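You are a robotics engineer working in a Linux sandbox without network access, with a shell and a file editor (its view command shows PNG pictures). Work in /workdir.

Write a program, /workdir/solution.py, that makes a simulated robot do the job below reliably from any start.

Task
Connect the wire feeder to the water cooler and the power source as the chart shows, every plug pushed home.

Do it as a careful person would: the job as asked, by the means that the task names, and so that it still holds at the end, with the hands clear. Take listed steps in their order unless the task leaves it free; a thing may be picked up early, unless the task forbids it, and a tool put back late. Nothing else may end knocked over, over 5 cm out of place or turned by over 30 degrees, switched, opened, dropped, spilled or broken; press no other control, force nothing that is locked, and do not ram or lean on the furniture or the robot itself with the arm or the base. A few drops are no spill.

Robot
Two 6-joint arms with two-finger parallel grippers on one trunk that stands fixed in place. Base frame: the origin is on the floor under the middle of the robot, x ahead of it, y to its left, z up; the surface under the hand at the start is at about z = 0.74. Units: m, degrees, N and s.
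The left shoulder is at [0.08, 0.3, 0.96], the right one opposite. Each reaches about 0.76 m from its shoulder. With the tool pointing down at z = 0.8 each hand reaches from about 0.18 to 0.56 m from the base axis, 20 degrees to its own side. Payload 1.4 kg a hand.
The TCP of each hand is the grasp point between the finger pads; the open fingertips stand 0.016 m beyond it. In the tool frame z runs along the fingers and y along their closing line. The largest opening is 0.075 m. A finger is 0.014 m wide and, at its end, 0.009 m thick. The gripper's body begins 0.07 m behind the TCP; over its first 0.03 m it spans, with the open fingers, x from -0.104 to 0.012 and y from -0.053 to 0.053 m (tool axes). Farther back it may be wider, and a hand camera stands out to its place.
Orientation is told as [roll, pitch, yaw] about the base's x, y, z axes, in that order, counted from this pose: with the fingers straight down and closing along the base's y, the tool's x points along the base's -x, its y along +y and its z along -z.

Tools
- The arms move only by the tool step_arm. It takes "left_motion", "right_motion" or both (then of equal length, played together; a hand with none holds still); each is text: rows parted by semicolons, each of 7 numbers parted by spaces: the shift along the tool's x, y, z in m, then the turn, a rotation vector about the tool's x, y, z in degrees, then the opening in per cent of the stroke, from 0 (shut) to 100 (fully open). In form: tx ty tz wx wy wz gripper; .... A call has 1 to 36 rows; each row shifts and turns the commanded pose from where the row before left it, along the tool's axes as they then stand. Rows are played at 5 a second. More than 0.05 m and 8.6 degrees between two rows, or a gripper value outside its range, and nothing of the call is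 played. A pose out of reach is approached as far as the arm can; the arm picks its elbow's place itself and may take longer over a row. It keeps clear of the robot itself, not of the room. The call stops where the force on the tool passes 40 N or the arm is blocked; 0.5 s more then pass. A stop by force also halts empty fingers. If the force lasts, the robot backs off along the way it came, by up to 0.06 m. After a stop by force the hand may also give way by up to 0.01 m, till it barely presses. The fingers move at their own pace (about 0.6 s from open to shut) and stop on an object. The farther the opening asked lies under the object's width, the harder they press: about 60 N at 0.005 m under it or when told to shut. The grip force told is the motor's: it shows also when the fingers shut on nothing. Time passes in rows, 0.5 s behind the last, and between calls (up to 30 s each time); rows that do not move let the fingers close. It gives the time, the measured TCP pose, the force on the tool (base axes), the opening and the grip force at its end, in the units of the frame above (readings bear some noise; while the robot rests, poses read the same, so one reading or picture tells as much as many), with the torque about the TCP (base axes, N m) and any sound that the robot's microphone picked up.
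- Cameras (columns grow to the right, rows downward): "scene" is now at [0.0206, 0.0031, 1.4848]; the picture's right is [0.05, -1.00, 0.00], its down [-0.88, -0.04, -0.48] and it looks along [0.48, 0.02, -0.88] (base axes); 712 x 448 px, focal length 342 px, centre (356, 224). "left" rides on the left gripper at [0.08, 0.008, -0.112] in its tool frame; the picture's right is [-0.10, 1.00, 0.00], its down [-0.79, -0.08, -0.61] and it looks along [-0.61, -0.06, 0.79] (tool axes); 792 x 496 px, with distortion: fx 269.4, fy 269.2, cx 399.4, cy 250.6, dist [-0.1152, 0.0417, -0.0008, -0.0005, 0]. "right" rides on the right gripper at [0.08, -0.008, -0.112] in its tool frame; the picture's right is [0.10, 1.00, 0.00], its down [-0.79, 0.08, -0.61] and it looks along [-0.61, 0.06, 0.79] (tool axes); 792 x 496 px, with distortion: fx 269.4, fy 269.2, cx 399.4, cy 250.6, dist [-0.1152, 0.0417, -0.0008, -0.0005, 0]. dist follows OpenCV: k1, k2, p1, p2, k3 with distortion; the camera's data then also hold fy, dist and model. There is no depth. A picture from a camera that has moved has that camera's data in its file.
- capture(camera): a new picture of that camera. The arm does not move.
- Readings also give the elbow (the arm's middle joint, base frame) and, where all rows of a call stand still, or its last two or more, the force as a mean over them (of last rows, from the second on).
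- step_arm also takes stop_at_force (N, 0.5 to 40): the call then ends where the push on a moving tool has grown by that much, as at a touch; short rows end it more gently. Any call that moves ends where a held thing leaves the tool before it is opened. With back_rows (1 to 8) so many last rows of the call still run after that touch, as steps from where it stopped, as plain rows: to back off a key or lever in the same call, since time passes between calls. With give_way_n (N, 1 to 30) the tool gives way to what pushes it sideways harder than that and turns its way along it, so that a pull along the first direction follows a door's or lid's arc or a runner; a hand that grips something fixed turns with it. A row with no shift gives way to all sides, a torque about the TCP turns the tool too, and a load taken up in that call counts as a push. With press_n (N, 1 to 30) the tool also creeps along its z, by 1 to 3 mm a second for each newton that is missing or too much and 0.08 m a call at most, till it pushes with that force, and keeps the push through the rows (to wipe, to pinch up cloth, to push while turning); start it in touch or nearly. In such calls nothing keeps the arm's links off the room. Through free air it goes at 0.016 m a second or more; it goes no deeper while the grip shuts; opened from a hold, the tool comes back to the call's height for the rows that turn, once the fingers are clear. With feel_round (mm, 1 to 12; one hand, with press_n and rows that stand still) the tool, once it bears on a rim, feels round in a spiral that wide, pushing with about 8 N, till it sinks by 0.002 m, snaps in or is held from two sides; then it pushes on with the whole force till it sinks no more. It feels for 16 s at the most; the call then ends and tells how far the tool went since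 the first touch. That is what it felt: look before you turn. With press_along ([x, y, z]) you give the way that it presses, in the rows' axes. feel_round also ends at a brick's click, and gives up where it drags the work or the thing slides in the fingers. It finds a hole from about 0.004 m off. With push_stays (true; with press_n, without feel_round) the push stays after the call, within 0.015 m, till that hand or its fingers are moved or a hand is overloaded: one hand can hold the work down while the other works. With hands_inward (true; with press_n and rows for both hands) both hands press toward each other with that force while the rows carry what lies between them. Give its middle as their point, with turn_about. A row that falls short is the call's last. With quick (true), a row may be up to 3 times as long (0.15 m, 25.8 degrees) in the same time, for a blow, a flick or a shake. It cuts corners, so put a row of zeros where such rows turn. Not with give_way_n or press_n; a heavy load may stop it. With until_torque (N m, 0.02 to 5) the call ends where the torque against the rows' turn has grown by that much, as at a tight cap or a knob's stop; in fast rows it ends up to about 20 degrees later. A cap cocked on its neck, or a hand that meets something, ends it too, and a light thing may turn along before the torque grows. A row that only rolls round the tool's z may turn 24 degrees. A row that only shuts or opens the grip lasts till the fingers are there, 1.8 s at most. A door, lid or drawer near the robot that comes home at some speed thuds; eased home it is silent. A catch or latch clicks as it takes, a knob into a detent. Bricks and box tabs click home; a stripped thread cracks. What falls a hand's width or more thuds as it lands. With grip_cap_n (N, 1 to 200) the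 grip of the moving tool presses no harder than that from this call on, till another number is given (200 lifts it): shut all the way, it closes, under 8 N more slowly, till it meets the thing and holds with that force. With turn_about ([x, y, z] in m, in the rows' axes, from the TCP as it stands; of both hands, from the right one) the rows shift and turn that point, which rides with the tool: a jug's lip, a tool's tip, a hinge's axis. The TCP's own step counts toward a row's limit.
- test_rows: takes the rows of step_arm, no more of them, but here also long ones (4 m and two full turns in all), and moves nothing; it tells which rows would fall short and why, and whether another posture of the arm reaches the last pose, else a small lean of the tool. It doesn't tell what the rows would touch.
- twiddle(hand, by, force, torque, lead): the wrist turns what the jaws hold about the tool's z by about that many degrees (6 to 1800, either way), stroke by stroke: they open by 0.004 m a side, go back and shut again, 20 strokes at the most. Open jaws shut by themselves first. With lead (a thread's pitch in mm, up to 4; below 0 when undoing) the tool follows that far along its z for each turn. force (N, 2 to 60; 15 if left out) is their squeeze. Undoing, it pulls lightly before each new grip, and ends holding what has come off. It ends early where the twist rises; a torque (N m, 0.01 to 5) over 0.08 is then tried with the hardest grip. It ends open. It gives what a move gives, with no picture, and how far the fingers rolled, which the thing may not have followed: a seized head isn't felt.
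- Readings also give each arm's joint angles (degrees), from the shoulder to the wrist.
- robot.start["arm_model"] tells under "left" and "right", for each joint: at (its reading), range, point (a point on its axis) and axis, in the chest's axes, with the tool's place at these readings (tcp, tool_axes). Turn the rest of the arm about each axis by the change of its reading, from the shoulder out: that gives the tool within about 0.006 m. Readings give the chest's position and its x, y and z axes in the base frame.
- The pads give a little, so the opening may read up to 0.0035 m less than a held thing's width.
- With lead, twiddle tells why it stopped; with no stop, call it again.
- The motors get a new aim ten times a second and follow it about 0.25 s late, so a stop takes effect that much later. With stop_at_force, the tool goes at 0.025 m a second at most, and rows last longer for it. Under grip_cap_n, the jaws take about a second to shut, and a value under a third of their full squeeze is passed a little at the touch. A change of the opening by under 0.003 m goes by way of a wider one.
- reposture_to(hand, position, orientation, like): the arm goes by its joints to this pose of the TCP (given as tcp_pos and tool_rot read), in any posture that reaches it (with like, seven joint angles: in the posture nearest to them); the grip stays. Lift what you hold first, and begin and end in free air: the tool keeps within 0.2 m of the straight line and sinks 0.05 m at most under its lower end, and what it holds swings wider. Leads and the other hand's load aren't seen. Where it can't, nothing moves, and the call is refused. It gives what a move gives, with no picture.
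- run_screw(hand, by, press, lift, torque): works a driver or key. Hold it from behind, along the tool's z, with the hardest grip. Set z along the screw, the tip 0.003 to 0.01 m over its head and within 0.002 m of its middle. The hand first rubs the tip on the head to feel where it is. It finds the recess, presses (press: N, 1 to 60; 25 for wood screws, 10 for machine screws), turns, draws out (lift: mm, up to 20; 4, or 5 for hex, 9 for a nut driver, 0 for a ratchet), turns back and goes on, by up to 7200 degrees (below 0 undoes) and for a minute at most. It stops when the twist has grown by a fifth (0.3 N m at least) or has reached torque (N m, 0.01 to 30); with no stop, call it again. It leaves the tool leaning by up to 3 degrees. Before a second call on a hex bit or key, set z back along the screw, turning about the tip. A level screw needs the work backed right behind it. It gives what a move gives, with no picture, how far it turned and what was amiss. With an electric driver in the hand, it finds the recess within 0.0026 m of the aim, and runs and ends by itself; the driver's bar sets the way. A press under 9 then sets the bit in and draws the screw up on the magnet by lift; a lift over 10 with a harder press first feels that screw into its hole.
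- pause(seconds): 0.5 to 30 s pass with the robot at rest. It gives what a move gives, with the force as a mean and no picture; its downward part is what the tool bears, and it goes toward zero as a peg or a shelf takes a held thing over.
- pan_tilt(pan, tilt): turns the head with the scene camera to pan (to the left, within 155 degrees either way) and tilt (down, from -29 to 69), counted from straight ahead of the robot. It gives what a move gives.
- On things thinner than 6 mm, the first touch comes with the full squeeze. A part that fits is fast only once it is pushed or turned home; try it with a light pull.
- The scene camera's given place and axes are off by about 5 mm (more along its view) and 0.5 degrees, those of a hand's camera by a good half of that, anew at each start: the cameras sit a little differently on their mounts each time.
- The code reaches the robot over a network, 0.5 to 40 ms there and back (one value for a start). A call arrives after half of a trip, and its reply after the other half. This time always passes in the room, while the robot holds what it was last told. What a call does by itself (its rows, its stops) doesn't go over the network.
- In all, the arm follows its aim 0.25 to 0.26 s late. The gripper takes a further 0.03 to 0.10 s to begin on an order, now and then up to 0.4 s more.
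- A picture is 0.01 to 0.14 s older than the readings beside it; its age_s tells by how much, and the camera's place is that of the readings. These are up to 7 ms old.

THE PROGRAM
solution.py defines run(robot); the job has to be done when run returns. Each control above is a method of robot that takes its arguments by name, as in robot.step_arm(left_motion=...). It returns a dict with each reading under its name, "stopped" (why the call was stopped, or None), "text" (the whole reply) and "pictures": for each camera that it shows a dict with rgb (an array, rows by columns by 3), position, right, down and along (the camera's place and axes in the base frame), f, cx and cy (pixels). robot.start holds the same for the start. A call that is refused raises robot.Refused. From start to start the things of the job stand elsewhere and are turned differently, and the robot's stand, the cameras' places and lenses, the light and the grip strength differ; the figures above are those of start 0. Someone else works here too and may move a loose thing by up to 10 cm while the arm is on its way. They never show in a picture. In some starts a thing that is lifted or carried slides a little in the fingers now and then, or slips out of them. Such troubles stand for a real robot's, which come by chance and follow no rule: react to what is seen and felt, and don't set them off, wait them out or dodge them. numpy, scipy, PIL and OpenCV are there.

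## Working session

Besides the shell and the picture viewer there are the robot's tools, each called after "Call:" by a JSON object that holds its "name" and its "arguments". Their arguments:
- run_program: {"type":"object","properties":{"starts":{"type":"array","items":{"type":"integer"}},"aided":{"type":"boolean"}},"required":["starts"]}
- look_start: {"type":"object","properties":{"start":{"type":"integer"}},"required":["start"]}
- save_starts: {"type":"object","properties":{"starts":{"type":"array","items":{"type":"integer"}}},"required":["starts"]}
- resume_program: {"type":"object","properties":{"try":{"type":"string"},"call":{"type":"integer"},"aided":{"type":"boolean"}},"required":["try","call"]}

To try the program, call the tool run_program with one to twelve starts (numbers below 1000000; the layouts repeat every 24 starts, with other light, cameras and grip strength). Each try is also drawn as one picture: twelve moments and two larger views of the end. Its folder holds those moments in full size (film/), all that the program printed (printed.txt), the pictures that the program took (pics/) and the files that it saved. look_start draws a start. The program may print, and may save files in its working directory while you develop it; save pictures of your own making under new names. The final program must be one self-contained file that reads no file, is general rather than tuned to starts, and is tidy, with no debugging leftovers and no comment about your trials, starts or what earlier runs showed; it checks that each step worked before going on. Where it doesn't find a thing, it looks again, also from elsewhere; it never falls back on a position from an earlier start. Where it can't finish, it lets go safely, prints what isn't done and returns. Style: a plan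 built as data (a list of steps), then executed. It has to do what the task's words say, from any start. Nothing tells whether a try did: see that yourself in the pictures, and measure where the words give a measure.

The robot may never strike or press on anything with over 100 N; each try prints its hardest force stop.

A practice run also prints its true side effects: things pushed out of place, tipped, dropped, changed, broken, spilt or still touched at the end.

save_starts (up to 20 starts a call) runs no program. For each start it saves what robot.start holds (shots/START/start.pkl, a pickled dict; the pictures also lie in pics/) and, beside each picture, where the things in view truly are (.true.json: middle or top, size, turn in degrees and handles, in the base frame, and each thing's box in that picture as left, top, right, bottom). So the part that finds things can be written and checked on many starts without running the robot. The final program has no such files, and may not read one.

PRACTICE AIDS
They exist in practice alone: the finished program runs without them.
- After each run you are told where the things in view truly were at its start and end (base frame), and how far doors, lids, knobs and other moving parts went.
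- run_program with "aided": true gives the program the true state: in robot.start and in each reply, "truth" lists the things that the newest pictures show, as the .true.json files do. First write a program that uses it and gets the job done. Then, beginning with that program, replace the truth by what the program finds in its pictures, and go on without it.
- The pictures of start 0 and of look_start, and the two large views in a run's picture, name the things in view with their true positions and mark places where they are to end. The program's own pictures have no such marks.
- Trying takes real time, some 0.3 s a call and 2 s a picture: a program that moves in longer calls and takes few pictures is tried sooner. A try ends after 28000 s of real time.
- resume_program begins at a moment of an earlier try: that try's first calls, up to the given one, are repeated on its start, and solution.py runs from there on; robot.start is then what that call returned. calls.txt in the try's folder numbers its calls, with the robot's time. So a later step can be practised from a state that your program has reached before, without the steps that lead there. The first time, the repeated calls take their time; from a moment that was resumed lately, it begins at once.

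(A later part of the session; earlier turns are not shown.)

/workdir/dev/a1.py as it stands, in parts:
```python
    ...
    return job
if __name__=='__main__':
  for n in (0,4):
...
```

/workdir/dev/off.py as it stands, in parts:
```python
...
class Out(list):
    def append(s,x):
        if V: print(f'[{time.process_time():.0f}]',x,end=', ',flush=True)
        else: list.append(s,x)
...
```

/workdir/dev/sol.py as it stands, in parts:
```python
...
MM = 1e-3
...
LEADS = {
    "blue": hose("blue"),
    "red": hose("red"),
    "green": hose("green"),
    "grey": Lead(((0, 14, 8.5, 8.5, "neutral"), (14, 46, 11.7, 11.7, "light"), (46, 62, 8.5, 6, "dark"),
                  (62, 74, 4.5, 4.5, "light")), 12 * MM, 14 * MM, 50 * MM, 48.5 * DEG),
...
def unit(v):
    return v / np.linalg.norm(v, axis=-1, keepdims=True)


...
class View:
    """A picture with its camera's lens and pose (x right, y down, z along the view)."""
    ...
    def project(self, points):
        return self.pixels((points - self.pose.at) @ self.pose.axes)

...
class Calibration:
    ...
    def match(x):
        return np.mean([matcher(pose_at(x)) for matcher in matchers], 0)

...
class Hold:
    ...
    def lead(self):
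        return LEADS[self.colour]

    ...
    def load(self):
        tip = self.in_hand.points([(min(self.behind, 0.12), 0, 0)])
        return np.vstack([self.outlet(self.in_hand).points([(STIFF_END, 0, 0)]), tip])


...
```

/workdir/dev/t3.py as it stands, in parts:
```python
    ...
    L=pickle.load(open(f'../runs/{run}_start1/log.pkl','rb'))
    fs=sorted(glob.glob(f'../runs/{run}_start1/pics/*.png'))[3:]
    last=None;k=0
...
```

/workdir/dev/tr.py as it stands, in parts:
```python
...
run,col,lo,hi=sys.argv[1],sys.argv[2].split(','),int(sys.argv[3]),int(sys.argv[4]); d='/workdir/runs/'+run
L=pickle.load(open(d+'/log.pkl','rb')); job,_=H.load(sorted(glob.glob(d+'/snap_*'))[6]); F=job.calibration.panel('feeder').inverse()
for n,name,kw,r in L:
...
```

Call:
{"name": "run_program", "arguments": {"starts": [1,2,3,5,20], "aided": true}}

```text
start 1: the program ran to its end; ended at 650 s after 343 calls; force stops 0; side effects: none; picture: runs/028_start1/film.png
truly, at the start (base frame, m): blue hose middle [0.431, 0.104, 0.746]; blue plug middle [0.42, 0.352, 0.749], turned -179.0 degrees; blue plug middle [0.441, -0.144, 0.749], turned 178.0 degrees; red hose middle [0.346, 0.027, 0.746]; red plug middle [0.358, 0.274, 0.749], turned 175.0 degrees; red plug middle [0.334, -0.221, 0.749], turned 176.0 degrees; green hose middle [0.359, -0.133, 0.746]; green plug middle [0.366, 0.115, 0.749], turned 8.0 degrees; green plug middle [0.351, -0.382, 0.749], turned 178.0 degrees; grey lead middle [0.301, -0.054, 0.746]; grey plug middle [0.305, 0.197, 0.752], turned 180.0 degrees; grey plug middle [0.301, -0.305, 0.752], turned 0.0 degrees; black lead middle [0.235, 0.0, 0.748]; black plug middle [0.241, 0.26, 0.753], turned -2.0 degrees; black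 plug middle [0.229, -0.261, 0.753], turned 179.0 degrees; water cooler middle [0.61, 0.25, 0.861], turned -90.0 degrees
truly, at the end (base frame, m): blue hose middle [0.448, 0.098, 0.746]; blue plug middle [0.418, 0.344, 0.749], turned -170.0 degrees; blue plug middle [0.451, -0.149, 0.749], turned 173.0 degrees; red hose middle [0.343, 0.027, 0.746]; red plug middle [0.357, 0.274, 0.749], turned 175.0 degrees; red plug middle [0.335, -0.221, 0.749], turned -3.0 degrees; green hose middle [0.318, 0.252, 0.755]; green plug middle [0.298, 0.499, 0.749], turned -11.0 degrees; green plug middle [0.358, 0.008, 0.749], turned -156.0 degrees; grey lead middle [0.308, -0.055, 0.746]; grey plug middle [0.31, 0.196, 0.752], turned 0.0 degrees; grey plug middle [0.298, -0.305, 0.752], turned 176.0 degrees; black lead middle [0.338, 0.232, 0.751]; black plug middle [0.259, 0.48, 0.756], turned -21.0 degrees; black plug middle [0.437, -0.008, 0.754], turned -131.0 degrees; water cooler middle [0.61, 0.25, 0.861], turned -90.0 degrees
seated 0 missing ['blue/f', 'blue/c', 'red/f', 'red/c', 'green/f', 'green/p', 'grey/f', 'grey/p', 'black/f', 'black/p'] setbacks 9 real 1126 cpu 90

start 2: the program ran to its end; ended at 405 s after 193 calls; force stops 0; side effects: hook grey lead b on the floor; hook black lead a on the floor; hook black lead b on the floor; picture: runs/028_start2/film.png
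truly, at the start (base frame, m): blue hose middle [0.465, 0.042, 0.746]; blue plug middle [0.466, 0.29, 0.749], turned 2.0 degrees; blue plug middle [0.449, -0.205, 0.749], turned 176.0 degrees; red hose middle [0.342, 0.0, 0.746]; red plug middle [0.368, 0.247, 0.749], turned 169.0 degrees; red plug middle [0.316, -0.247, 0.749], turned 172.0 degrees; green hose middle [0.359, -0.273, 0.746]; green plug middle [0.361, -0.025, 0.749], turned 174.0 degrees; green plug middle [0.357, -0.522, 0.749], turned 178.0 degrees; grey lead middle [0.296, -0.244, 0.746]; grey plug middle [0.3, 0.007, 0.752], turned 180.0 degrees; grey plug middle [0.295, -0.495, 0.752], turned 0.0 degrees; black lead middle [0.258, -0.119, 0.748]; black plug middle [0.278, 0.142, 0.753], turned -5.0 degrees; black plug middle [0.238, -0.379, 0.753], turned 176.0 degrees; water cooler middle [0.602, 0.133, 0.861], turned -89.0 degrees
truly, at the end (base frame, m): blue hose middle [0.465, 0.042, 0.746]; blue plug middle [0.466, 0.29, 0.749], turned 2.0 degrees; blue plug middle [0.449, -0.205, 0.749], turned 176.0 degrees; red hose middle [0.341, 0.0, 0.746]; red plug middle [0.368, 0.246, 0.749], turned -6.0 degrees; red plug middle [0.316, -0.247, 0.749], turned 175.0 degrees; green hose middle [0.334, 0.144, 0.748]; green plug middle [0.331, 0.392, 0.75], turned -169.0 degrees; green plug middle [0.358, -0.102, 0.749], turned 9.0 degrees; black plug middle [-0.224, 0.449, 0.013], turned 72.0 degrees
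seated 0 missing ['blue/f', 'blue/c', 'red/f', 'red/c', 'green/f', 'green/p', 'grey/f', 'grey/p', 'black/f', 'black/p'] setbacks 10 real 812 cpu 89

start 3: the program ran to its end; ended at 469 s after 245 calls; force stops 0; side effects: none; picture: runs/028_start3/film.png
truly, at the start (base frame, m): blue hose middle [0.388, 0.061, 0.748]; blue plug middle [0.316, 0.299, 0.75], turned -160.0 degrees; blue plug middle [0.45, -0.179, 0.749], turned 11.0 degrees; red hose middle [0.325, -0.009, 0.748]; red plug middle [0.422, 0.218, 0.749], turned 154.0 degrees; red plug middle [0.258, -0.248, 0.749], turned -13.0 degrees; green hose middle [0.342, 0.223, 0.752]; green plug middle [0.294, 0.467, 0.749], turned -167.0 degrees; green plug middle [0.398, -0.019, 0.749], turned 15.0 degrees; grey lead middle [0.323, -0.006, 0.746]; grey plug middle [0.297, 0.244, 0.752], turned -173.0 degrees; grey plug middle [0.343, -0.256, 0.752], turned 4.0 degrees; black lead middle [0.235, -0.14, 0.748]; black plug middle [0.232, 0.121, 0.753], turned -179.0 degrees; black plug middle [0.238, -0.401, 0.753], turned 1.0 degrees; water cooler middle [0.61, 0.25, 0.861], turned -90.0 degrees
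truly, at the end (base frame, m): blue hose middle [0.376, 0.058, 0.749]; blue plug middle [0.314, 0.299, 0.749], turned -162.0 degrees; blue plug middle [0.423, -0.185, 0.749], turned 8.0 degrees; red hose middle [0.335, -0.017, 0.748]; red plug middle [0.398, 0.223, 0.749], turned -16.0 degrees; red plug middle [0.265, -0.255, 0.749], turned 162.0 degrees; green hose middle [0.367, -0.117, 0.794]; green plug middle [0.454, -0.012, 0.794], turned -95.0 degrees; green plug middle [0.527, -0.214, 0.795], turned -107.0 degrees; grey lead middle [0.322, -0.006, 0.746]; grey plug middle [0.296, 0.244, 0.752], turned -173.0 degrees; grey plug middle [0.341, -0.256, 0.752], turned 4.0 degrees; black lead middle [0.283, 0.234, 0.748]; black plug middle [0.287, 0.495, 0.753], turned -2.0 degrees; black plug middle [0.29, -0.027, 0.753], turned -176.0 degrees; water cooler middle [0.61, 0.25, 0.861], turned -90.0 degrees
seated 2 missing ['blue/f', 'blue/c', 'red/f', 'red/c', 'grey/f', 'grey/p', 'black/f', 'black/p'] setbacks 7 real 878 cpu 72

start 5: the program ran to its end; ended at 594 s after 330 calls; force stops 0; side effects: none; picture: runs/028_start5/film.png
truly, at the start (base frame, m): blue hose middle [0.42, 0.037, 0.748]; blue plug middle [0.403, 0.284, 0.749], turned 4.0 degrees; blue plug middle [0.428, -0.211, 0.749], turned -179.0 degrees; red hose middle [0.317, 0.017, 0.746]; red plug middle [0.308, 0.265, 0.749], turned 177.0 degrees; red plug middle [0.325, -0.231, 0.749], turned -180.0 degrees; green hose middle [0.411, -0.127, 0.746]; green plug middle [0.462, 0.116, 0.749], turned 165.0 degrees; green plug middle [0.38, -0.373, 0.749], turned 176.0 degrees; grey lead middle [0.308, -0.217, 0.746]; grey plug middle [0.293, 0.034, 0.752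], turned -176.0 degrees; grey plug middle [0.326, -0.467, 0.752], turned 4.0 degrees; black lead middle [0.248, -0.134, 0.748]; black plug middle [0.248, 0.127, 0.753], turned 0.0 degrees; black plug middle [0.248, -0.395, 0.753], turned -180.0 degrees; water cooler middle [0.607, 0.188, 0.861], turned -91.0 degrees
truly, at the end (base frame, m): blue hose middle [0.439, 0.055, 0.746]; blue plug middle [0.431, 0.302, 0.749], turned -177.0 degrees; blue plug middle [0.438, -0.193, 0.749], turned -178.0 degrees; red hose middle [0.319, 0.018, 0.746]; red plug middle [0.308, 0.266, 0.749], turned 2.0 degrees; red plug middle [0.344, -0.229, 0.749], turned -171.0 degrees; green hose middle [0.365, -0.152, 0.774]; green plug middle [0.476, -0.065, 0.795], turned 88.0 degrees; green plug middle [0.501, -0.266, 0.794], turned -105.0 degrees; grey lead middle [0.334, -0.212, 0.746]; grey plug middle [0.286, 0.031, 0.752], turned 3.0 degrees; grey plug middle [0.444, -0.434, 0.752], turned -145.0 degrees; black lead middle [0.351, -0.248, 0.752]; black plug middle [0.394, 0.005, 0.753], turned -22.0 degrees; black plug middle [0.302, -0.503, 0.753], turned 167.0 degrees; water cooler middle [0.607, 0.188, 0.861], turned -91.0 degrees
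seated 2 missing ['blue/f', 'blue/c', 'red/f', 'red/c', 'grey/f', 'grey/p', 'black/f', 'black/p'] setbacks 8 real 1093 cpu 74

start 20: the program ran to its end; ended at 477 s after 240 calls; force stops 0; side effects: none; picture: runs/028_start20/film.png
truly, at the start (base frame, m): blue hose middle [0.481, 0.151, 0.746]; blue plug middle [0.501, 0.398, 0.749], turned 175.0 degrees; blue plug middle [0.462, -0.097, 0.749], turned -4.0 degrees; red hose middle [0.35, 0.004, 0.746]; red plug middle [0.346, 0.252, 0.749], turned 178.0 degrees; red plug middle [0.353, -0.244, 0.749], turned 179.0 degrees; green hose middle [0.394, -0.159, 0.746]; green plug middle [0.378, 0.089, 0.749], turned -178.0 degrees; green plug middle [0.411, -0.407, 0.749], turned 180.0 degrees; grey lead middle [0.296, -0.103, 0.746]; grey plug middle [0.279, 0.147, 0.752], turned -176.0 degrees; grey plug middle [0.317, -0.353, 0.752], turned 4.0 degrees; black lead middle [0.234, -0.071, 0.748]; black plug middle [0.232, 0.19, 0.753], turned 0.0 degrees; black plug middle [0.235, -0.332, 0.753], turned -179.0 degrees; water cooler middle [0.607, 0.186, 0.861], turned -88.0 degrees
truly, at the end (base frame, m): blue hose middle [0.481, 0.151, 0.746]; blue plug middle [0.501, 0.398, 0.749], turned 175.0 degrees; blue plug middle [0.461, -0.097, 0.749], turned -4.0 degrees; red hose middle [0.342, 0.001, 0.746]; red plug middle [0.348, 0.249, 0.749], turned -2.0 degrees; red plug middle [0.349, -0.247, 0.749], turned -175.0 degrees; green hose middle [0.316, -0.292, 0.746]; green plug middle [0.315, -0.044, 0.749], turned -177.0 degrees; green plug middle [0.312, -0.541, 0.749], turned 0.0 degrees; grey lead middle [0.3, -0.102, 0.746]; grey plug middle [0.28, 0.148, 0.752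], turned -172.0 degrees; grey plug middle [0.301, -0.353, 0.752], turned -1.0 degrees; black lead middle [0.321, 0.129, 0.751]; black plug middle [0.283, 0.387, 0.753], turned 7.0 degrees; black plug middle [0.363, -0.129, 0.753], turned -170.0 degrees; power source middle [0.635, -0.365, 0.871], turned -102.0 degrees
seated 0 missing ['blue/f', 'blue/c', 'red/f', 'red/c', 'green/f', 'green/p', 'grey/f', 'grey/p', 'black/f', 'black/p'] setbacks 11 real 825 cpu 85
```

```bash
cd /workdir; for s in 1 3; do echo "### $s"; grep -v "^\[.*\] *| \(left\|right\)" runs/028_start$s/log.txt | cut -c1-170 | sed -E 's/ +/ /g' | head -90; done
```

```text
### 1
[9 23s] arms ['left', 'right'] mounted {'right', 'left'}
[9 23s] == black real 32
[10 23s] hold L~f 26/+29@87 s34 l0 r0 m2 match 0.83 T(-0 1.0 0.0) tilt 90
[12 30s] aimed [-0. 1.1] 0.2 
[15 36s] shut 0.0249 F [ 0.4 -0.3 3.4] tool err [-1.3 -1.2 -0.4] [-0.1 0.3 -0.2]
[16 37s] hoist L
[16 37s] carry L 22/-4@164 h71 dip-75 r150
[18 48s] take R
[20 53s] fit 1 m0.59 moved [-17.6 11.7 21.1] [0.3 3. ] tilt 3.1 T(15 1.3 -6.8) tilt 3
[23 56s] fit 2 m0.51 moved [ 5.4 -1.7 -28.2] [-0.8 -2.2] tilt 0.9 T(9 1.7 -4.9) tilt 3
[27 60s] fit 3 m0.54 moved [ 9.6 -0.2 -17.7] [-13.8 -3.5] tilt 14.4 T(-0 -2.3 0.5) tilt 4
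[31 66s] !! Setback: the fingers did not close on it alone
[34 74s] hoist L
[34 74s] carry L 22/-4@164 h71 dip-75 r150
[35 76s] take R
[37 81s] fit 1 m0.71 moved [-5.2 7.9 9. ] [-6.1 1. ] tilt 6.3 T(3 0.9 -0.2) tilt 2
[41 85s] fit 2 m0.65 moved [-2.9 -0.1 -1.7] [-7.9 -2.1] tilt 14.1 T(6 1.2 0.7) tilt 2
[44 88s] fit 3 m0.19 moved [ 5.3 0.5 -3.5] [2.9 0.7] tilt 11.2 T(-17 1.1 -61.8) tilt 5
[44 88s] !! Setback: the plug does not hang where it should
[46 96s] hoist L
[46 96s] carry L 22/-4@164 h71 dip-75 r150
[47 98s] take R
[49 103s] fit 1 m0.85 moved [0.9 8.4 6.4] [-0.6 1.2] tilt 1.5 T(-3 -0.2 3.2) tilt 3
[52 106s] fit 2 m0.74 moved [-10.9 -1.2 2.3] [-10.8 -2.6] tilt 11.5 T(8 1.3 -0.6) tilt 3
[56 111s] fit 3 m0.17 moved [ 6.3 -0.2 0.8] [7. 2.1] tilt 4.5 T(-4 5.4 -54.8) tilt 4
[56 111s] !! Setback: the plug does not hang where it should
[58 118s] down L
[59 118s] carry L 20/+43@89 h8
[67 138s] hold L~f 20/+44@89 s34 l0 r0 m2 match 0.76 T(1 1.1 0.0) tilt 90
[69 145s] look left False drift [0. 0. 0.] [0. 0. 0.] [ 0.2 0.4 0.5 -4. 1.7 -2.1]
[69 145s] aimed [0. 1.9] -0.2 
[72 151s] shut 0.0248 F [ 1. 0.7 -0.2] tool err [-0.3 -0.6 -1.1] [ 0.3 0.2 -0.1]
[73 152s] hoist L
[73 152s] carry L 22/-4@164 h71 dip-75 r150
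[75 163s] take R
[77 168s] fit 1 m0.88 moved [-0.5 -4.3 16. ] [-9. -2.] tilt 9.2 T(-3 0.6 0.8) tilt 3
[80 172s] fit 2 m0.68 moved [-5.8 -0.2 5.3] [-6.2 -0.2] tilt 15.4 T(4 1.6 -1.9) tilt 3
[83 175s] fit 3 m0.51 moved [-0.9 1. -2.8] [-0.3 -1.1] tilt 15.8 T(2 10.2 -7.2) tilt 2
[85 178s] taken 0.0244 [0.2 0. 0.6]
[85 178s] letgo L
[85 178s] carry L 19/+22@89 h45 dip-40 r-60 R 19/-17@-61 h42 dip-20 r45
[86 184s] carry R 15/+4@-16 h68 dip-75 L 21/+10@119 h20 dip60 r45
[89 192s] take L
[91 194s] fit 1 m0.90 moved [-7.6 45.5 22.1] [-7.9 1.7] tilt 8.2 T(-4 -3.2 11.0) tilt 3
[95 198s] fit 2 m0.67 moved [-3.6 -1.5 2.2] [-1.4 1.2] tilt 9.9 T(-0 -2.1 6.7) tilt 3
[99 202s] fit 3 m0.44 moved [-5.9 -2.4 5.4] [ 6.5 -1.2] tilt 3.4 T(6 -8.3 4.4) tilt 2
[103 207s] !! Setback: the fingers did not close on it alone
[106 215s] hoist R
[106 215s] carry R 15/+4@-16 h68 dip-75
[107 217s] take L
[109 222s] fit 1 m0.87 moved [-10.1 48.6 30.5] [-5.3 1.6] tilt 5.5 T(-1 -1.1 7.9) tilt 5
[111 224s] fit 2 m0.73 moved [ 3.9 4.4 -16.7] [6.7 1.1] tilt 2.7 T(-8 -0.4 6.1) tilt 4
[114 228s] fit 3 m0.65 moved [ 0.2 -0.7 0.3] [2. 0.2] tilt 4.2 T(-8 -7.0 2.1) tilt 3
[118 233s] taken 0.0252 [1.8 0. 1.2]
[118 233s] letgo R
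[118 233s] carry R 19/-17@-61 h42 dip-20 r45 L 18/+20@59 h42 dip-20 r-45
[119 240s] carry L 17/-2@59 h68 dip-75 r-60 R 19/-5@-121 h22 dip89
[123 252s] down L
[124 252s] carry L 20/+48@89 h8
[131 274s] == green real 454
[132 274s] hold R~p 21/-54@-97 s28 l0 r0 m3 match 0.67 T(0 2.4 0.0) tilt 90
[134 282s] look right False drift [0. 0. 0.] [0. 0. 0.] [-0. 0.3 0.5 -6.7 -0.3 2.1]
[134 282s] aimed [0. 3.2] -0.3 
[137 287s] shut 0.0161 F [-2.1 0.9 -0.3] tool err [-0.3 2.2 1.7] [-0. -0.2 0.2]
[138 288s] hoist R
[138 288s] carry R 23/+2@-106 h67 dip-75
[140 302s] take L
[142 307s] fit 1 m0.77 moved [ 2.8 3.3 -3.5] [-2.7 0. ] tilt 2.8 T(-11 -1.3 15.6) tilt 2
[144 309s] fit 2 m0.68 moved [-12.1 -0.4 11. ] [-1.7 0.1] tilt 4.6 T(2 -0.9 4.5) tilt 2
[146 311s] fit 3 m0.43 moved [ 12.1 -0.4 -16.7] [-3.8 0.9] tilt 8.4 T(-11 -0.3 6.5) tilt 0
[150 316s] taken 0.0158 [-0.4 0. 0.1]
[150 316s] letgo R
[150 316s] carry R 20/-16@-91 h44 dip-60 r60 L 19/+19@44 h42 dip-20 r-30
[151 322s] carry L 16/-4@14 h64 dip-75 R 19/-7@-106 h19 dip75 r-30
[154 331s] take R
[156 332s] fit 1 m0.79 moved [ 4.1 -39.3 13.9] [ 0.5 -4.8] tilt 5.0 T(-5 1.9 5.7) tilt 4
[160 336s] fit 2 m0.87 moved [ 2.6 -0.4 -1.9] [-0.4 -0.4] tilt 5.4 T(-8 1.8 4.4) tilt 4
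[163 339s] fit 3 m0.91 moved [-0.2 1. -0.5] [-12.6 0.8] tilt 13.7 T(-6 1.8 7.5) tilt 4
[165 343s] !! Setback: the fingers did not close on it alone
[168 350s] hoist L
[168 350s] carry L 16/-4@14 h64 dip-75
[169 353s] take R
[171 358s] fit 1 m0.88 moved [ 9.1 -37.7 5.3] [-2.8 -3.2] tilt 4.3 T(-9 2.7 11.9) tilt 4
[175 362s] fit 2 m0.72 moved [-10.6 0.8 9.5] [-0.3 -1.1] tilt 5.4 T(1 1.9 2.4) tilt 4
[179 366s] fit 3 m0.91 moved [-4.2 0.1 2. ] [-9.1 0.3] tilt 12.9 T(5 1.8 -0.5) tilt 4
[183 372s] !! Setback: the fingers did not close on it alone
[186 380s] hoist L
[186 380s] carry L 16/-4@14 h64 dip-75
[187 382s] take R
[189 387s] fit 1 m0.87 moved [ 6.2 -46.8 10.1] [-2.1 -4.6] tilt 5.2 T(-7 1.0 7.5) tilt 6
### 3
[9 22s] arms ['left', 'right'] mounted {'right', 'left'}
[9 22s] == black real 33
[10 22s] hold L~f 23/+15@88 s34 flip l0 r0 m2 match 0.84 T(-0 0.1 0.0) tilt 90
[12 30s] aimed [ 0. -0.8] 0.6 
[15 35s] shut 0.0248 F [0.4 0.5 1. ] tool err [-0.1 0.1 -1.2] [0.2 0. 0.1]
[16 36s] hoist L
[16 36s] carry L 12/+5@28 h70 dip-60 r-135
[18 50s] take R
[20 55s] fit 1 m0.87 moved [ -6.5 -12.9 -0.3] [-2.6 -2.9] tilt 4.1 T(0 1.1 3.7) tilt 3
[24 59s] fit 2 m0.70 moved [-4.6 0.3 3.5] [-4.6 -0.8] tilt 8.2 T(5 0.9 -0.2) tilt 3
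[28 63s] fit 3 m0.61 moved [ 0. 0.9 -19.3] [-12.6 -1.1] tilt 20.4 T(1 -0.4 -1.4) tilt 3
[31 67s] !! Setback: the fingers did not close on it alone
[34 75s] hoist L
[34 75s] carry L 4/+1@13 h68 dip-40 r-120
[35 78s] take R
[37 83s] fit 1 m0.91 moved [ -6.5 -15.7 -2.5] [-2.1 -3. ] tilt 3.9 T(-0 1.0 3.8) tilt 4
[40 86s] fit 2 m0.84 moved [-1.4 0.7 0.6] [-7.5 -0.2] tilt 10.1 T(2 0.3 3.0) tilt 4
[42 88s] fit 3 m0.40 moved [ -2.3 1.3 -20.7] [-11.1 -1.3] tilt 21.2 T(-6 2.0 -10.0) tilt 3
[44 92s] !! Setback: the fingers did not close on it alone
[47 99s] hoist L
[47 99s] carry L 4/+1@13 h68 dip-40 r-120
[48 101s] take R
[50 107s] fit 1 m0.95 moved [ -6.7 -15.9 -0. ] [-0.5 -2.9] tilt 3.3 T(1 1.3 2.6) tilt 4
[53 110s] fit 2 m0.77 moved [-4.3 0.5 0.6] [-11.1 -0.7] tilt 12.3 T(5 0.9 1.0) tilt 4
[56 113s] fit 3 m0.32 moved [ 7.8 1.2 -17.7] [-3.4 0.8] tilt 15.3 T(-14 1.7 -18.8) tilt 3
[59 117s] !! Setback: the fingers did not close on it alone
[62 125s] down L
[63 125s] carry L 12/+49@99 h8
[71 146s] hold L~f 11/+41@108 s106 l0 r0 m-1 match 0.84 T(-1 0.9 0.0) tilt 90
[73 154s] look left False drift [0. 0. 0.] [0. 0. 0.] [ 0.1 0.5 0.8 -0.9 1.1 3.3]
[73 154s] aimed [0.2 2.9] -3.4 
[76 160s] shut 0.0097 F [ 0.3 -0.6 1.8] tool err [-0. -0. 0.3] [ 0. -0.1 0.3]
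[77 161s] hoist L
[77 161s] carry L 19/-4@163 h64 dip-75
[79 172s] take R
[81 177s] fit 1 m0.84 moved [-8.3 12.5 -3.7] [-8.8 -0.3] tilt 8.9 T(4 4.7 3.1) tilt 4
[85 181s] fit 2 m0.18 moved [ 5.3 -0.6 1. ] [11.9 2.1] tilt 3.3 T(-0 -20.4 -7.5) tilt 2
[85 181s] !! Setback: the plug does not hang where it should
[87 188s] hoist L
[87 188s] carry L 19/-1@163 h64 dip-75
[88 190s] take R
[90 195s] fit 1 m0.87 moved [-10.2 -0.1 -1.1] [-5.8 -0.5] tilt 5.8 T(6 1.1 1.8) tilt 3
[94 199s] fit 2 m0.77 moved [-3.1 1.7 0.5] [-7.9 -2. ] tilt 13.9 T(10 2.4 1.0) tilt 3
[97 203s] fit 3 m0.28 moved [ -2.2 2.2 -16.3] [-8.4 1.7] tilt 22.1 T(-1 3.1 -18.3) tilt 3
[101 208s] !! Setback: the fingers did not close on it alone
[104 215s] hoist L
[104 215s] carry L 19/-1@163 h64 dip-75
[105 217s] take R
[107 222s] fit 1 m0.90 moved [-6.4 6. -7.9] [-4.7 0.2] tilt 4.8 T(2 0.5 4.2) tilt 2
[111 226s] fit 2 m0.83 moved [-6.7 -1.9 5.3] [-7.6 -0.8] tilt 12.4 T(9 -0.3 -1.1) tilt 2
[113 228s] fit 3 m0.18 moved [ 4.8 1.3 -3.4] [4.4 1.3] tilt 8.0 T(-2 -4.8 -41.6) tilt 2
[113 228s] !! Setback: the plug does not hang where it should
[115 236s] down L
[116 236s] carry L 18/+44@89 h7
[123 255s] == green real 444
[124 255s] hold L~f 13/+44@100 s80 l0 r0 m0 match 0.79 T(-1 1.3 0.0) tilt 90
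[126 262s] look left False drift [-0. 0. 0.] [0. 0. 0.] [ 0.1 0.5 0.8 -0.9 1.1 3.3]
[126 262s] aimed [0.5 4.3] -6.8 
[129 268s] shut 0.0103 F [ 0.7 -0.2 2.8] tool err [-0.2 -0.2 -0.6] [0.3 0.2 0. ]
[130 269s] hoist L
[130 269s] carry L 17/-7@163 h61 dip-75 r90
[132 284s] take R
[134 289s] fit 1 m0.92 moved [ -1.7 -12.9 5. ] [-1.1 0.9] tilt 1.5 T(0 1.7 1.9) tilt 2
[137 292s] fit 2 m0.75 moved [ 1. -1. -0.7] [-4.5 0.8] tilt 5.9 T(-1 0.5 4.5) tilt 1
[139 294s] fit 3 m0.72 moved [-7. 0.8 6. ] [-2.2 -0.9] tilt 7.8 T(6 -1.2 -0.8) tilt 1
[143 299s] taken 0.0161 [-0.5 0. 0. ]
[143 299s] letgo L
[143 299s] carry L 15/+17@73 h42 dip-20 r-45 R 15/-15@-32 h42 dip-20 r15
[144 306s] carry R 12/+7@-17 h64 dip-75 L 16/+8@-167 h24 dip75
[144 306s] !! Setback: there is no clear way
[144 306s] letgo L
[144 306s] carry L 15/+17@73 h42 dip-20 r-45 R 15/-15@-32 h42 dip-20 r15
[145 316s] carry R 16/+5@-2 h64 dip-75 L 20/+8@118 h24 dip60 r45
[148 323s] take L
[150 324s] fit 1 m0.86 moved [ -5.6 4.2 -14. ] [-4.4 -0.6] tilt 4.4 T(-9 -2.1 7.1) tilt 1
[154 329s] fit 2 m0.36 moved [-4.3 5.3 7.3] [ 7.3 -8.7] tilt 9.4 T(-5 3.7 2.1) tilt 1
[157 332s] fit 3 m0.52 moved [-3.5 2.2 1.3] [-0.4 6.5] tilt 3.5 T(-1 1.7 0.9) tilt 1
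[161 337s] taken 0.0158 [0.5 0. 0.8]
[161 337s] carry R 16/-16@-47 h42 dip-20 r30 L 15/+18@28 h42 dip-20 r-15
[162 342s] carry L 8/+0@-0 h6 R 20/-34@-81 h7
[164 345s] push Lf roll 0 held [0.5 0. 0.8] T(1 -1.0 2.8) tilt 92
[194 387s] | heard: snap
[195 389s] tips rim -1.6 [0.5 1.7 1.9:(0.7 2.8 2.1 9N) =0.1] [0.9 0.9 -0.5:(0.6 1.7 -0.5 9N) =0.1] [0.6 -0.9 0.8:(0.7 -0.3 0.7 7N) =0.1] [0.5 3.8 0.1:(0.7 4.4 0.2 4N)
[198 394s] carry R 1/-18@-21 h6 r20
[200 397s] push Rp roll 20 held [-0.5 0. 0. ] T(6 -1.6 -1.2) tilt 82
[240 462s] | heard: snap
[241 464s] tips rim -7.0 [0.7 0.0 1.7:(-4.4 -0.9 1.6 12N) =0.5] [0.7 -0.7 0.1:(-4.7 -1.2 0.2 6N) =0.2] [-0.3 2.2 -0.4:(-4.9 1.0 0.2 9N) =0.0] [0.4 -3.3 2.2:(-4.2 -3.1
[245 469s] end blue feeder False [-130.5 205.7 -46. ]
[245 469s] end blue cooler False [-163.6 7.1 -46. ]
[245 469s] end red feeder False [ -49.2 181.9 -106. ]
```

```bash
cd /workdir; cat dev/mp.py; ls runs/028_start1/pics | head -30; ls runs/028_start1 | grep fit | head -5; sed -n 1,189p src/p2_view.py
```

```text
"""mp.py run pic... : montage; scene pictures are cropped and enlarged"""
import sys,glob,cv2,numpy as np
d='/workdir/runs/'+sys.argv[1]+'/pics/'; T=[]
for n in sys.argv[2:]:
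    f=glob.glob(d+'%03d_*.png'%int(n))[0]; im=cv2.imread(f)
    im=cv2.resize(im[130:360,170:570],(640,368),interpolation=cv2.INTER_CUBIC) if 'scene' in f else cv2.resize(im[:456],(640,368),interpolation=cv2.INTER_AREA)
    cv2.putText(im,n,(5,22),0,0.7,(0,255,255),2); T.append(im)
while len(T)%2: T.append(0*T[0])
cv2.imwrite('/workdir/dev/g.png',np.vstack([np.hstack(T[i:i+2]) for i in range(0,len(T),2)]))
000_left.json
000_left.png
000_right.json
000_right.png
000_scene.json
000_scene.png
004_scene.json
004_scene.png
006_left.json
006_left.png
010_right.json
010_right.png
013_scene.json
013_scene.png
016_left.json
016_left.png
027_right.json
027_right.png
030_right.json
030_right.png
035_right.json
035_right.png
048_right.json
048_right.png
052_right.json
052_right.png
056_right.json
056_right.png
063_right.json
063_right.png
fit_020.pkl
fit_023.pkl
fit_027.pkl
fit_037.pkl
fit_041.pkl
# ------------------------------------------------------------------------------ pictures

# Corners (mm, tool frame, from the pad) of the two convex pieces of a finger, and of the gripper.
FINGER_PIECES = MM * np.array([
    [(-7, 0, 14), (6, 0, 15), (6, 3, 15), (-7, 3, 14), (-26, 0, -14), (7, 0, -14), (7, 7, -14), (-26, 7, -14)],
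    [(-26, 0, -14), (7, 0, -14), (7, 7, -14), (-26, 7, -14), (-55, 0, -56), (9, 0, -56), (9, 26, -56), (-55, 26, -56)]])
GRIPPER_PIECES = MM * np.array([grid((-60, 8), (-46, 46), (-86, -66)), grid((-75, -14), (-32, 32), (-170, -84))])
FINGER_OUTLINE = MM * np.array([(-38.5, 0, -32), (-7, 0, 13.8), (6, 0, 14.6), (6, 2.7, 14.6), (7, 6.9, -13.6),
                                (7.5, 18.2, -42)])
RANDOM = np.random.default_rng(0)


def sample(image, uv):
    uv = np.asarray(uv, np.float32)
    flat = uv.reshape(-1, 2)
    rows = np.resize(flat, (-(-len(flat) // 1024), 1024, 2))
    out = cv2.remap(image, rows, None, cv2.INTER_LINEAR, borderMode=cv2.BORDER_REPLICATE)
    return out.reshape((-1,) + image.shape[2:])[:len(flat)].reshape(uv.shape[:-1] + image.shape[2:])


def ramp(value, low, high):
    return np.clip((value - low) / (high - low), 0, 1)


def smooth(image, reach):
    small = cv2.resize(image, None, fx=0.25, fy=0.25, interpolation=cv2.INTER_AREA)
    return cv2.resize(cv2.GaussianBlur(small, (0, 0), reach / 4), image.shape[::-1])


def fill_hull(mask, uv, value=1):
    hull = cv2.convexHull(np.rint(np.clip(uv, -4000, 4000) * 16).astype(np.int32))
    cv2.fillConvexPoly(mask, hull, value, cv2.LINE_8, 4)


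class View:
    """A picture with its camera's lens and pose (x right, y down, z along the view)."""

    def __init__(self, camera, picture):
        self.camera = camera
        self.rgb = np.asarray(picture["rgb"], np.float32)
        self.size = np.array(self.rgb.shape[1::-1])
        self.focal = np.array([picture["f"], picture.get("fy", picture["f"])])
        self.centre = np.array([picture["cx"], picture["cy"]]) - 0.5
        self.lens = np.array(picture.get("dist", np.zeros(5)), float)
        axes = np.array([picture["right"], picture["down"], picture["along"]], float).T
        self.read = self.pose = Pose(np.array(picture["position"], float), Rotation.from_matrix(axes).as_matrix())
        self.shade = cv2.GaussianBlur(np.log(self.rgb.min(2) + 25), (0, 0), 0.7)
        self.robot = np.zeros(self.rgb.shape[:2], np.uint8)
        self.looks = {}

    def pixels(self, local):
        """Where points given in the camera's frame fall, and whether that is inside the picture."""
        flat = local[..., :2] / np.maximum(local[..., 2:], 0.005)
        r2 = np.minimum((flat ** 2).sum(-1, keepdims=True), 5)
        k1, k2, p1, p2 = self.lens[:4]
        skew = np.array([p2, p1])
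        bent = flat * (1 + k1 * r2 + k2 * r2 ** 2 + 2 * (flat @ skew)[..., None]) + skew * r2
        uv = bent * self.focal + self.centre
        return uv, (local[..., 2] > 0.02) & (uv > 2).all(-1) & (uv < self.size - 3).all(-1)

    def project(self, points):
        return self.pixels((points - self.pose.at) @ self.pose.axes)

    def rays_at(self, uv):
        matrix = np.array([[self.focal[0], 0, self.centre[0]], [0, self.focal[1], self.centre[1]], [0, 0, 1]])
        flat = cv2.undistortPoints(np.asarray(uv, float).reshape(-1, 1, 2), matrix, self.lens).reshape(uv.shape)
        return np.concatenate([flat, np.ones_like(flat[..., :1])], -1) @ self.pose.axes.T

    def rays(self, step):
        """The direction of every step-th pixel's ray."""
        return self.rays_at(np.dstack(np.meshgrid(*((np.arange(n // step) + 0.5) * step - 0.5 for n in self.size))))

    def enlarged(self, small):
        return cv2.resize(small.astype(np.uint8), tuple(int(n) for n in self.size), interpolation=cv2.INTER_NEAREST)

    def mark_hand(self, mount, opening):
        """Marks the pixels that the camera's own gripper covers."""
        finger = FINGER_PIECES + [0, opening / 2, 0]
        for piece in [*finger, *(finger * [1, -1, 1]), *GRIPPER_PIECES]:
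            fill_hull(self.robot, self.pixels((piece - mount.at) @ mount.axes)[0])

    def mark_balls(self, centres, radii):
        local = (centres - self.pose.at) @ self.pose.axes
        for uv, depth, radius in zip(self.pixels(local)[0], local[:, 2], radii):
            if depth > 0.05 and np.abs(uv).max() < 2000:
                cv2.circle(self.robot, (int(uv[0]), int(uv[1])), int(self.focal[0] * radius / depth), 1, -1)

    def mark_trunk(self):
        rays = self.rays(2)
        self.robot |= self.enlarged(np.any([box.hit_by(self.pose.at, rays) < np.inf for box in TRUNK[:2]], 0))

    def classify(self):
        """For each look a map from 0 to 1, judged against the colour of the wooden bench."""
        logs = np.log(cv2.GaussianBlur(self.rgb, (0, 0), 0.6) + 10)
        tint = np.dstack([logs[..., 0] - logs[..., 1], logs[..., 2] - logs[..., 1], logs[..., 1]])
        rays = self.rays(4)
        ground = self.pose.at + rays * ((TABLE - self.pose.at[2]) / np.minimum(rays[..., 2:], -1e-3))
        near = (np.hypot(ground[..., 0] - 0.3, ground[..., 1]) < 0.55) & (self.robot[2::4, 2::4] == 0)
        bench = tint[2::4, 2::4][near if near.sum() > 200 else self.robot[2::4, 2::4] == 0]
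        wood = np.array([0.17, -0.28, 5.0])
        for width in (0.15, 0.1, 0.06):
            close = np.hypot(*(bench - wood)[:, :2].T) < width
            if close.sum() > 20:
                wood = np.median(bench[close], 0)
        red, blue, bright = np.moveaxis(tint - wood.astype(np.float32), -1, 0)
        woody = ramp(np.hypot(red, blue), 0.17, 0.08)
        reach = self.focal[0] * (0.025 if self.camera == "scene" else 0.06)
        bright = bright - smooth(bright * woody ** 4, reach) / (smooth(woody ** 4, reach) + 0.01)
        speck = cv2.getStructuringElement(cv2.MORPH_ELLIPSE, (5, 5))
        bluish = ramp(blue - 0.5 * red, 0.38, 0.72) * ramp(red, -0.1, -0.25)
        colourless = ramp(np.hypot(red + 0.1, blue - 0.15), 0.3, 0.2) * ramp(cv2.dilate(bluish, speck), 0.7, 0.3)
        neutral = colourless * ramp(blue - red - 0.25 * np.minimum(bright + 0.2, 0), 0.07, 0.22)
        dark = cv2.morphologyEx(ramp(bright, -0.05, -0.3) * neutral, cv2.MORPH_CLOSE, speck)
        self.looks = {
            "red": ramp(red, 0.2, 0.6) * ramp(blue, -0.45, -0.2),
            "green": ramp(red + 0.5 * blue, -0.2, -0.55) * ramp(red, -0.2, -0.45) * ramp(blue, 0.2, 0.0),
            "blue": bluish,
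            "brass": ramp(blue, -0.08, -0.3) * ramp(np.abs(red), 0.45, 0.25),
            "light": neutral * (1 - dark),
            "dark": neutral * dark,
            "neutral": neutral,
            "wood": woody * ramp(bright, -0.9, -0.55),
        }
        contrast = self.shade - smooth(self.shade, reach)
        self.looks.update(paper=ramp(contrast, -0.05, 0.2), ink=ramp(contrast, -0.05, -0.4))

    def evidence(self, hidden, doubt):
        """For each look, a map that is positive where a pixel has it and 0 where it is hidden."""
        return {look: np.where(hidden, np.float32(0), share - doubt) for look, share in self.looks.items()}


def climb(score, starts, spread, rounds=7, keep=12, brood=25):
    """Searches for the highest score, from many starts and then ever closer round the best."""
    crowd = np.atleast_2d(starts)
    for shrink in 0.65 ** np.arange(rounds):
        best = crowd[np.argsort(-score(crowd))[:keep]]
        young = np.repeat(best, brood * keep // len(best), 0)
        crowd = np.vstack([best, young + shrink * RANDOM.normal(size=young.shape) * spread])
    marks = score(crowd)
    return crowd[np.argmax(marks)], marks.max()


def outline(corners, step):
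    """Points along a line through the corners, each with a second one a little farther on."""
    points = []
    for a, b in zip(corners[:-1], corners[1:]):
        count = max(1, round(np.linalg.norm(b - a) / step))
        at = a + (np.arange(count)[:, None] + 0.5) / count * (b - a)
        points.append(np.stack([at, at + 0.01 * step * unit(b - a)], 1))
    return np.vstack(points)


def edge_normals(view, edges):
    """The edges' pixels, the normals from their dark side to their bright side, and which are in view."""
    uv, inside = view.pixels(edges)
    along = unit(uv[:, 1] - uv[:, 0] + 1e-12)
    return uv[:, 0], np.stack([-along[:, 1], along[:, 0]], -1), inside[:, 0]


def fit_edges(view, edges_at, information, x, spans, hidden=None):
    """Finds the x that lays the model edges_at(x) on the picture's edges; x's prior is about zero.

    Returns x, the information on it, and the numbers of edge points that match and that are in view.
    """
    for span in spans:
        uv, normal, usable = edge_normals(view, edges_at(x))
        if hidden is not None:
            usable &= sample(hidden, uv) == 0
        offsets = np.arange(-span - 1, span + 1.01, 0.5)
        profile = sample(view.shade, uv[:, None] + normal[:, None] * offsets[:, None])
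        rise, offsets = profile[:, 2:] - profile[:, :-2], offsets[2:-2]
        peak = np.argmax(rise[:, 1:-1] * np.exp(-0.5 * (offsets / span) ** 2), 1)
        before, top, after = (rise[np.arange(len(uv)), peak + k] for k in range(3))
        found = usable & (top > 0.04) & (top >= before) & (top >= after)
        shift = offsets[peak] + 0.25 * (before - after) / np.minimum(before - 2 * top + after, -1e-6)

        def misfit(at):
            return (((view.pixels(edges_at(at)[:, 0])[0] - uv) * normal).sum(1) - shift)[found]

        error = misfit(x)
        slope = np.stack([(misfit(x + 1e-5 * e) - error) / 1e-5 for e in np.eye(len(x))], 1)
        for _ in range(4):
            weight = 0.5 / (1 + (error / (0.4 * span)) ** 2) ** 2
            total = information + slope.T @ (slope * weight[:, None])
            step = np.linalg.solve(total, -slope.T @ (weight * error) - information @ x)
            x, error = x + step, error + slope @ step
    return x, total, int((np.abs(error) < 0.9).sum()), int(usable.sum())
```

```bash
cd /workdir; cat > dev/fv.py <<'E'
"""fv.py run calls...: hanging fits drawn on their pictures"""
import sys; sys.path.insert(0,'/workdir/dev')
import glob,json,pickle,sol
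from sol import *
from PIL import Image
def pics(run):
    d='/workdir/runs/'+run; log=pickle.load(open(d+'/log.pkl','rb')); caps=[l for l in log if l[1]=='capture']
    fs=[f for f in sorted(glob.glob(d+'/pics/*.png')) if '/000_' not in f]
    return {l[0]:(f,l) for l,f in zip(caps,fs)}
def view(f,cam):
    j=json.load(open(f[:-3]+'json')); j['rgb']=np.array(Image.open(f).convert('RGB')); return View(cam,j)
def draw(im,v,lead,plug,col):
    aside=unit(np.cross(plug.ahead,v.pose.at-plug.at))
    for a,b,r0,r1,_ in lead.parts:
        p=np.array([plug.at-MM*s*plug.ahead+MM*r*aside for s,r in ((a,r0),(b,r1),(b,-r1),(a,-r0))]); cv2.polylines(im,[np.rint(v.project(p)[0]).astype(np.int32)],True,col,1)
if __name__=='__main__':
    P=pics(sys.argv[1]); T=[]
    for n in map(int,sys.argv[2:]):
        colour,guess,plug,pose,cam,mount,tool=pickle.load(open(f'/workdir/runs/{sys.argv[1]}/fit_{n:03d}.pkl','rb'))[:7]
        v=view(P[n][0],cam); v.pose=pose; im=v.rgb[...,::-1].astype(np.uint8).copy()
        draw(im,v,LEADS[colour],guess,(0,255,255)); draw(im,v,LEADS[colour],plug,(255,0,255)); im=im[:,150:650].copy()
        cv2.putText(im,str(n),(5,22),0,0.7,(0,255,255),2); T.append(im)
    while len(T)%3: T.append(0*T[0])
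    cv2.imwrite('/workdir/dev/g.png',np.vstack([np.hstack(T[i:i+3]) for i in range(0,len(T),3)]))
E
python3 dev/fv.py 028_start1 37 41 44 156 160 163
```

```text
(no output)
```

View /workdir/dev/g.png

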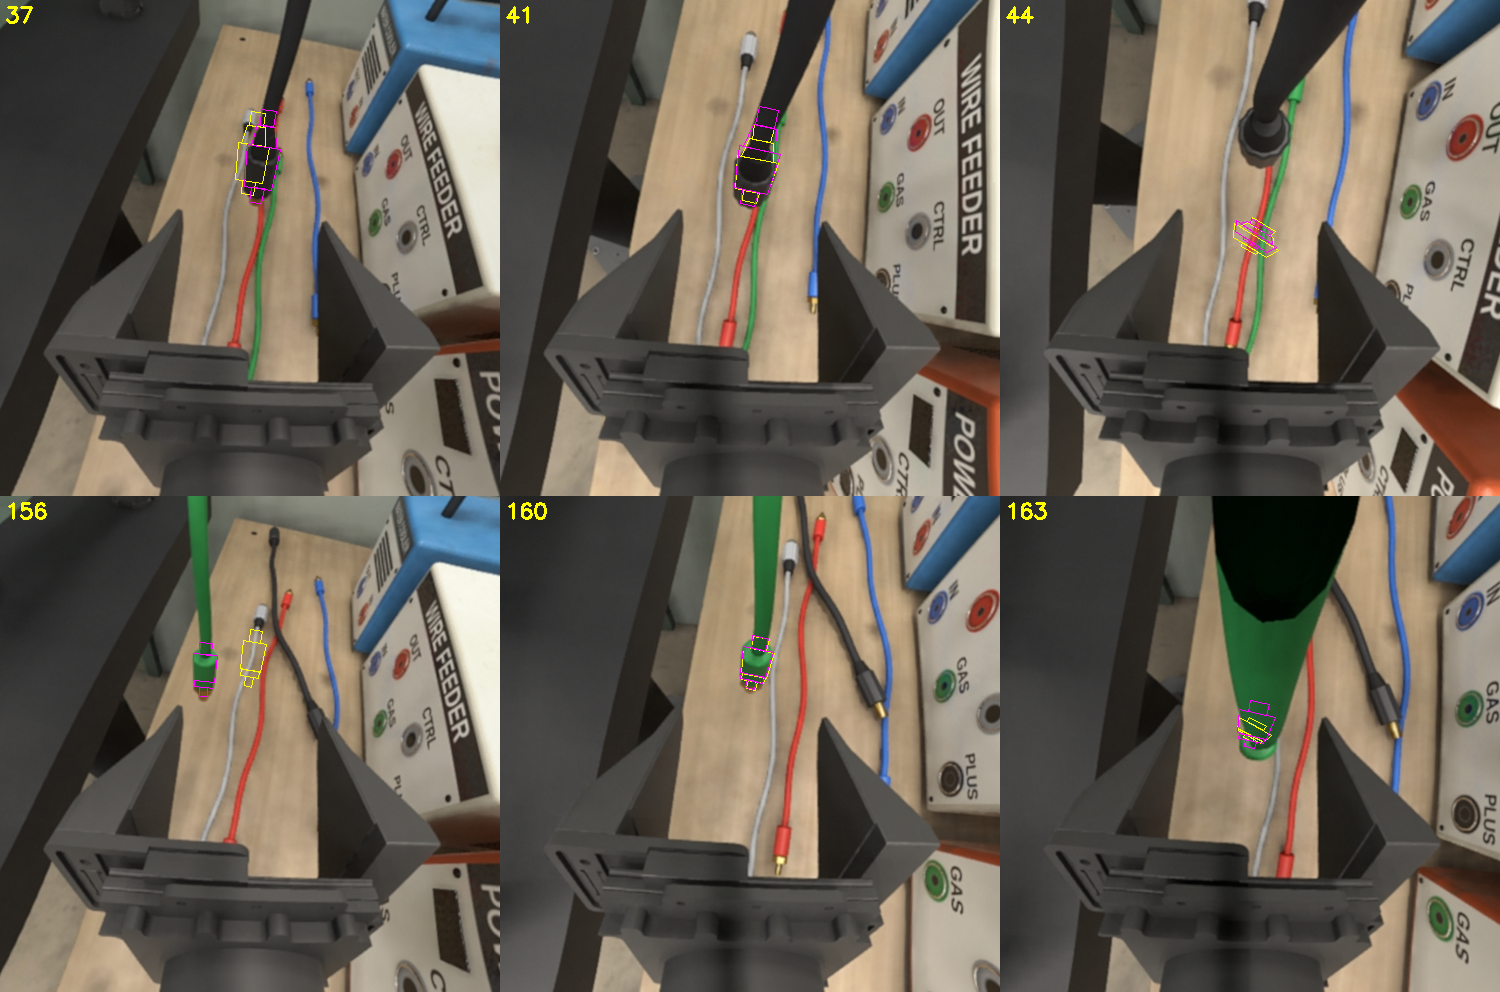

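```bash
cd /workdir; cat > dev/sw.py <<'E'
import sys; sys.path.insert(0,'/workdir/dev')
import glob,pickle,re,sol
from sol import *
np.set_printoptions(precision=1,suppress=True,linewidth=200)
for d in sorted(glob.glob('/workdir/runs/'+sys.argv[1])):
    log={l[0]:l for l in pickle.load(open(d+'/log.pkl','rb'))}; prev=None; out=[]
    for l in open(d+'/log.txt'):
        m=re.match(r'\[(\d+) (\d+)s\] (\w+) (\S+)',l)
        if not m: continue
        if m[3] in('hoist','letgo'): how=m[3]
        if m[3]=='fit':
            n=int(m[1]); colour,guess,plug=pickle.load(open(f'{d}/fit_{n:03d}.pkl','rb'))[:3]
            c=[t for t in log[n][3]['truth'] if t['name']==colour+' plug']
            if not c: continue
            t=min(c,key=lambda t:np.linalg.norm(np.array(t['centre'])-plug.at)); p=np.array(t['centre'])
            if m[4]=='1': prev=p; t1=t['tilt']
            elif m[4]=='2' and prev is not None: out.append(f"{how[0]}{colour[:3]} {((p-prev)*1e3).round().astype(int)} t{t1},{t['tilt']}"); prev=None
    print(d[-8:],' | '.join(out))
print(t)
E
python3 dev/sw.py '028*'
```

```text
8_start1 hbla [-3 26  0] t3,3 | hbla [0 0 0] t2,2 | hbla [0 0 0] t3,3 | hbla [ 1 -3  0] t3,3 | lbla [ 0 -2 -1] t3,3 | hbla [ -7 -17   0] t5,4 | hgre [0 0 0] t2,2 | lgre [-1  3  0] t4,4 | hgre [0 0 0] t4,4 | hgre [5 0 0] t6,5 | lgre [14 -8 -1] t4,1 | hgre [0 0 0] t2,2
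8_start2 hbla [0 0 0] t3,3 | hbla [0 3 1] t3,3 | hbla [0 0 0] t3,3 | hgre [9 4 0] t1,2 | hgre [0 0 0] t1,1 | lgre [0 0 0] t3,3 | hgre [-4  0  1] t3,4 | hgre [-1  0  0] t3,4 | hgre [0 0 0] t4,4
_start20 hbla [  3 -16   0] t3,2 | lbla [-1 -1  0] t3,3 | hbla [0 0 0] t3,3 | hbla [0 0 0] t3,3 | hbla [0 0 0] t3,3 | hbla [0 0 0] t2,2 | hgre [17  3 -3] t7,4 | hgre [0 0 0] t4,4 | hgre [0 0 0] t4,4 | lgre [0 0 0] t3,3 | hgre [1 0 0] t2,2 | hgre [-1  0  0] t2,2 | hgre [0 0 0] t2,2
8_start3 hbla [0 0 0] t3,3 | hbla [0 0 0] t4,4 | hbla [0 0 0] t4,4 | hbla [-27   3  -1] t4,2 | hbla [3 0 0] t3,3 | hbla [-2 -2  0] t2,2 | hgre [-2 -2  0] t2,1 | lgre [-10   6   0] t1,1
8_start5 hbla [-5 16  0] t4,3 | lbla [0 0 0] t25,25 | lbla [0 0 0] t25,25 | lbla [ 10 -10  -2] t16,14 | hgre [-1 -2  0] t6,6 | hgre [ 7 -3 -1] t4,3 | lgre [ 8 60  1] t5,6 | hgre [0 0 0] t2,2
{'name': 'green plug', 'centre': [0.305, -0.079, 0.91], 'size': [0.018, 0.018, 0.057], 'yaw': -146.0, 'tilt': 2, 'foot_top_z': [0.881, 0.939]}
```

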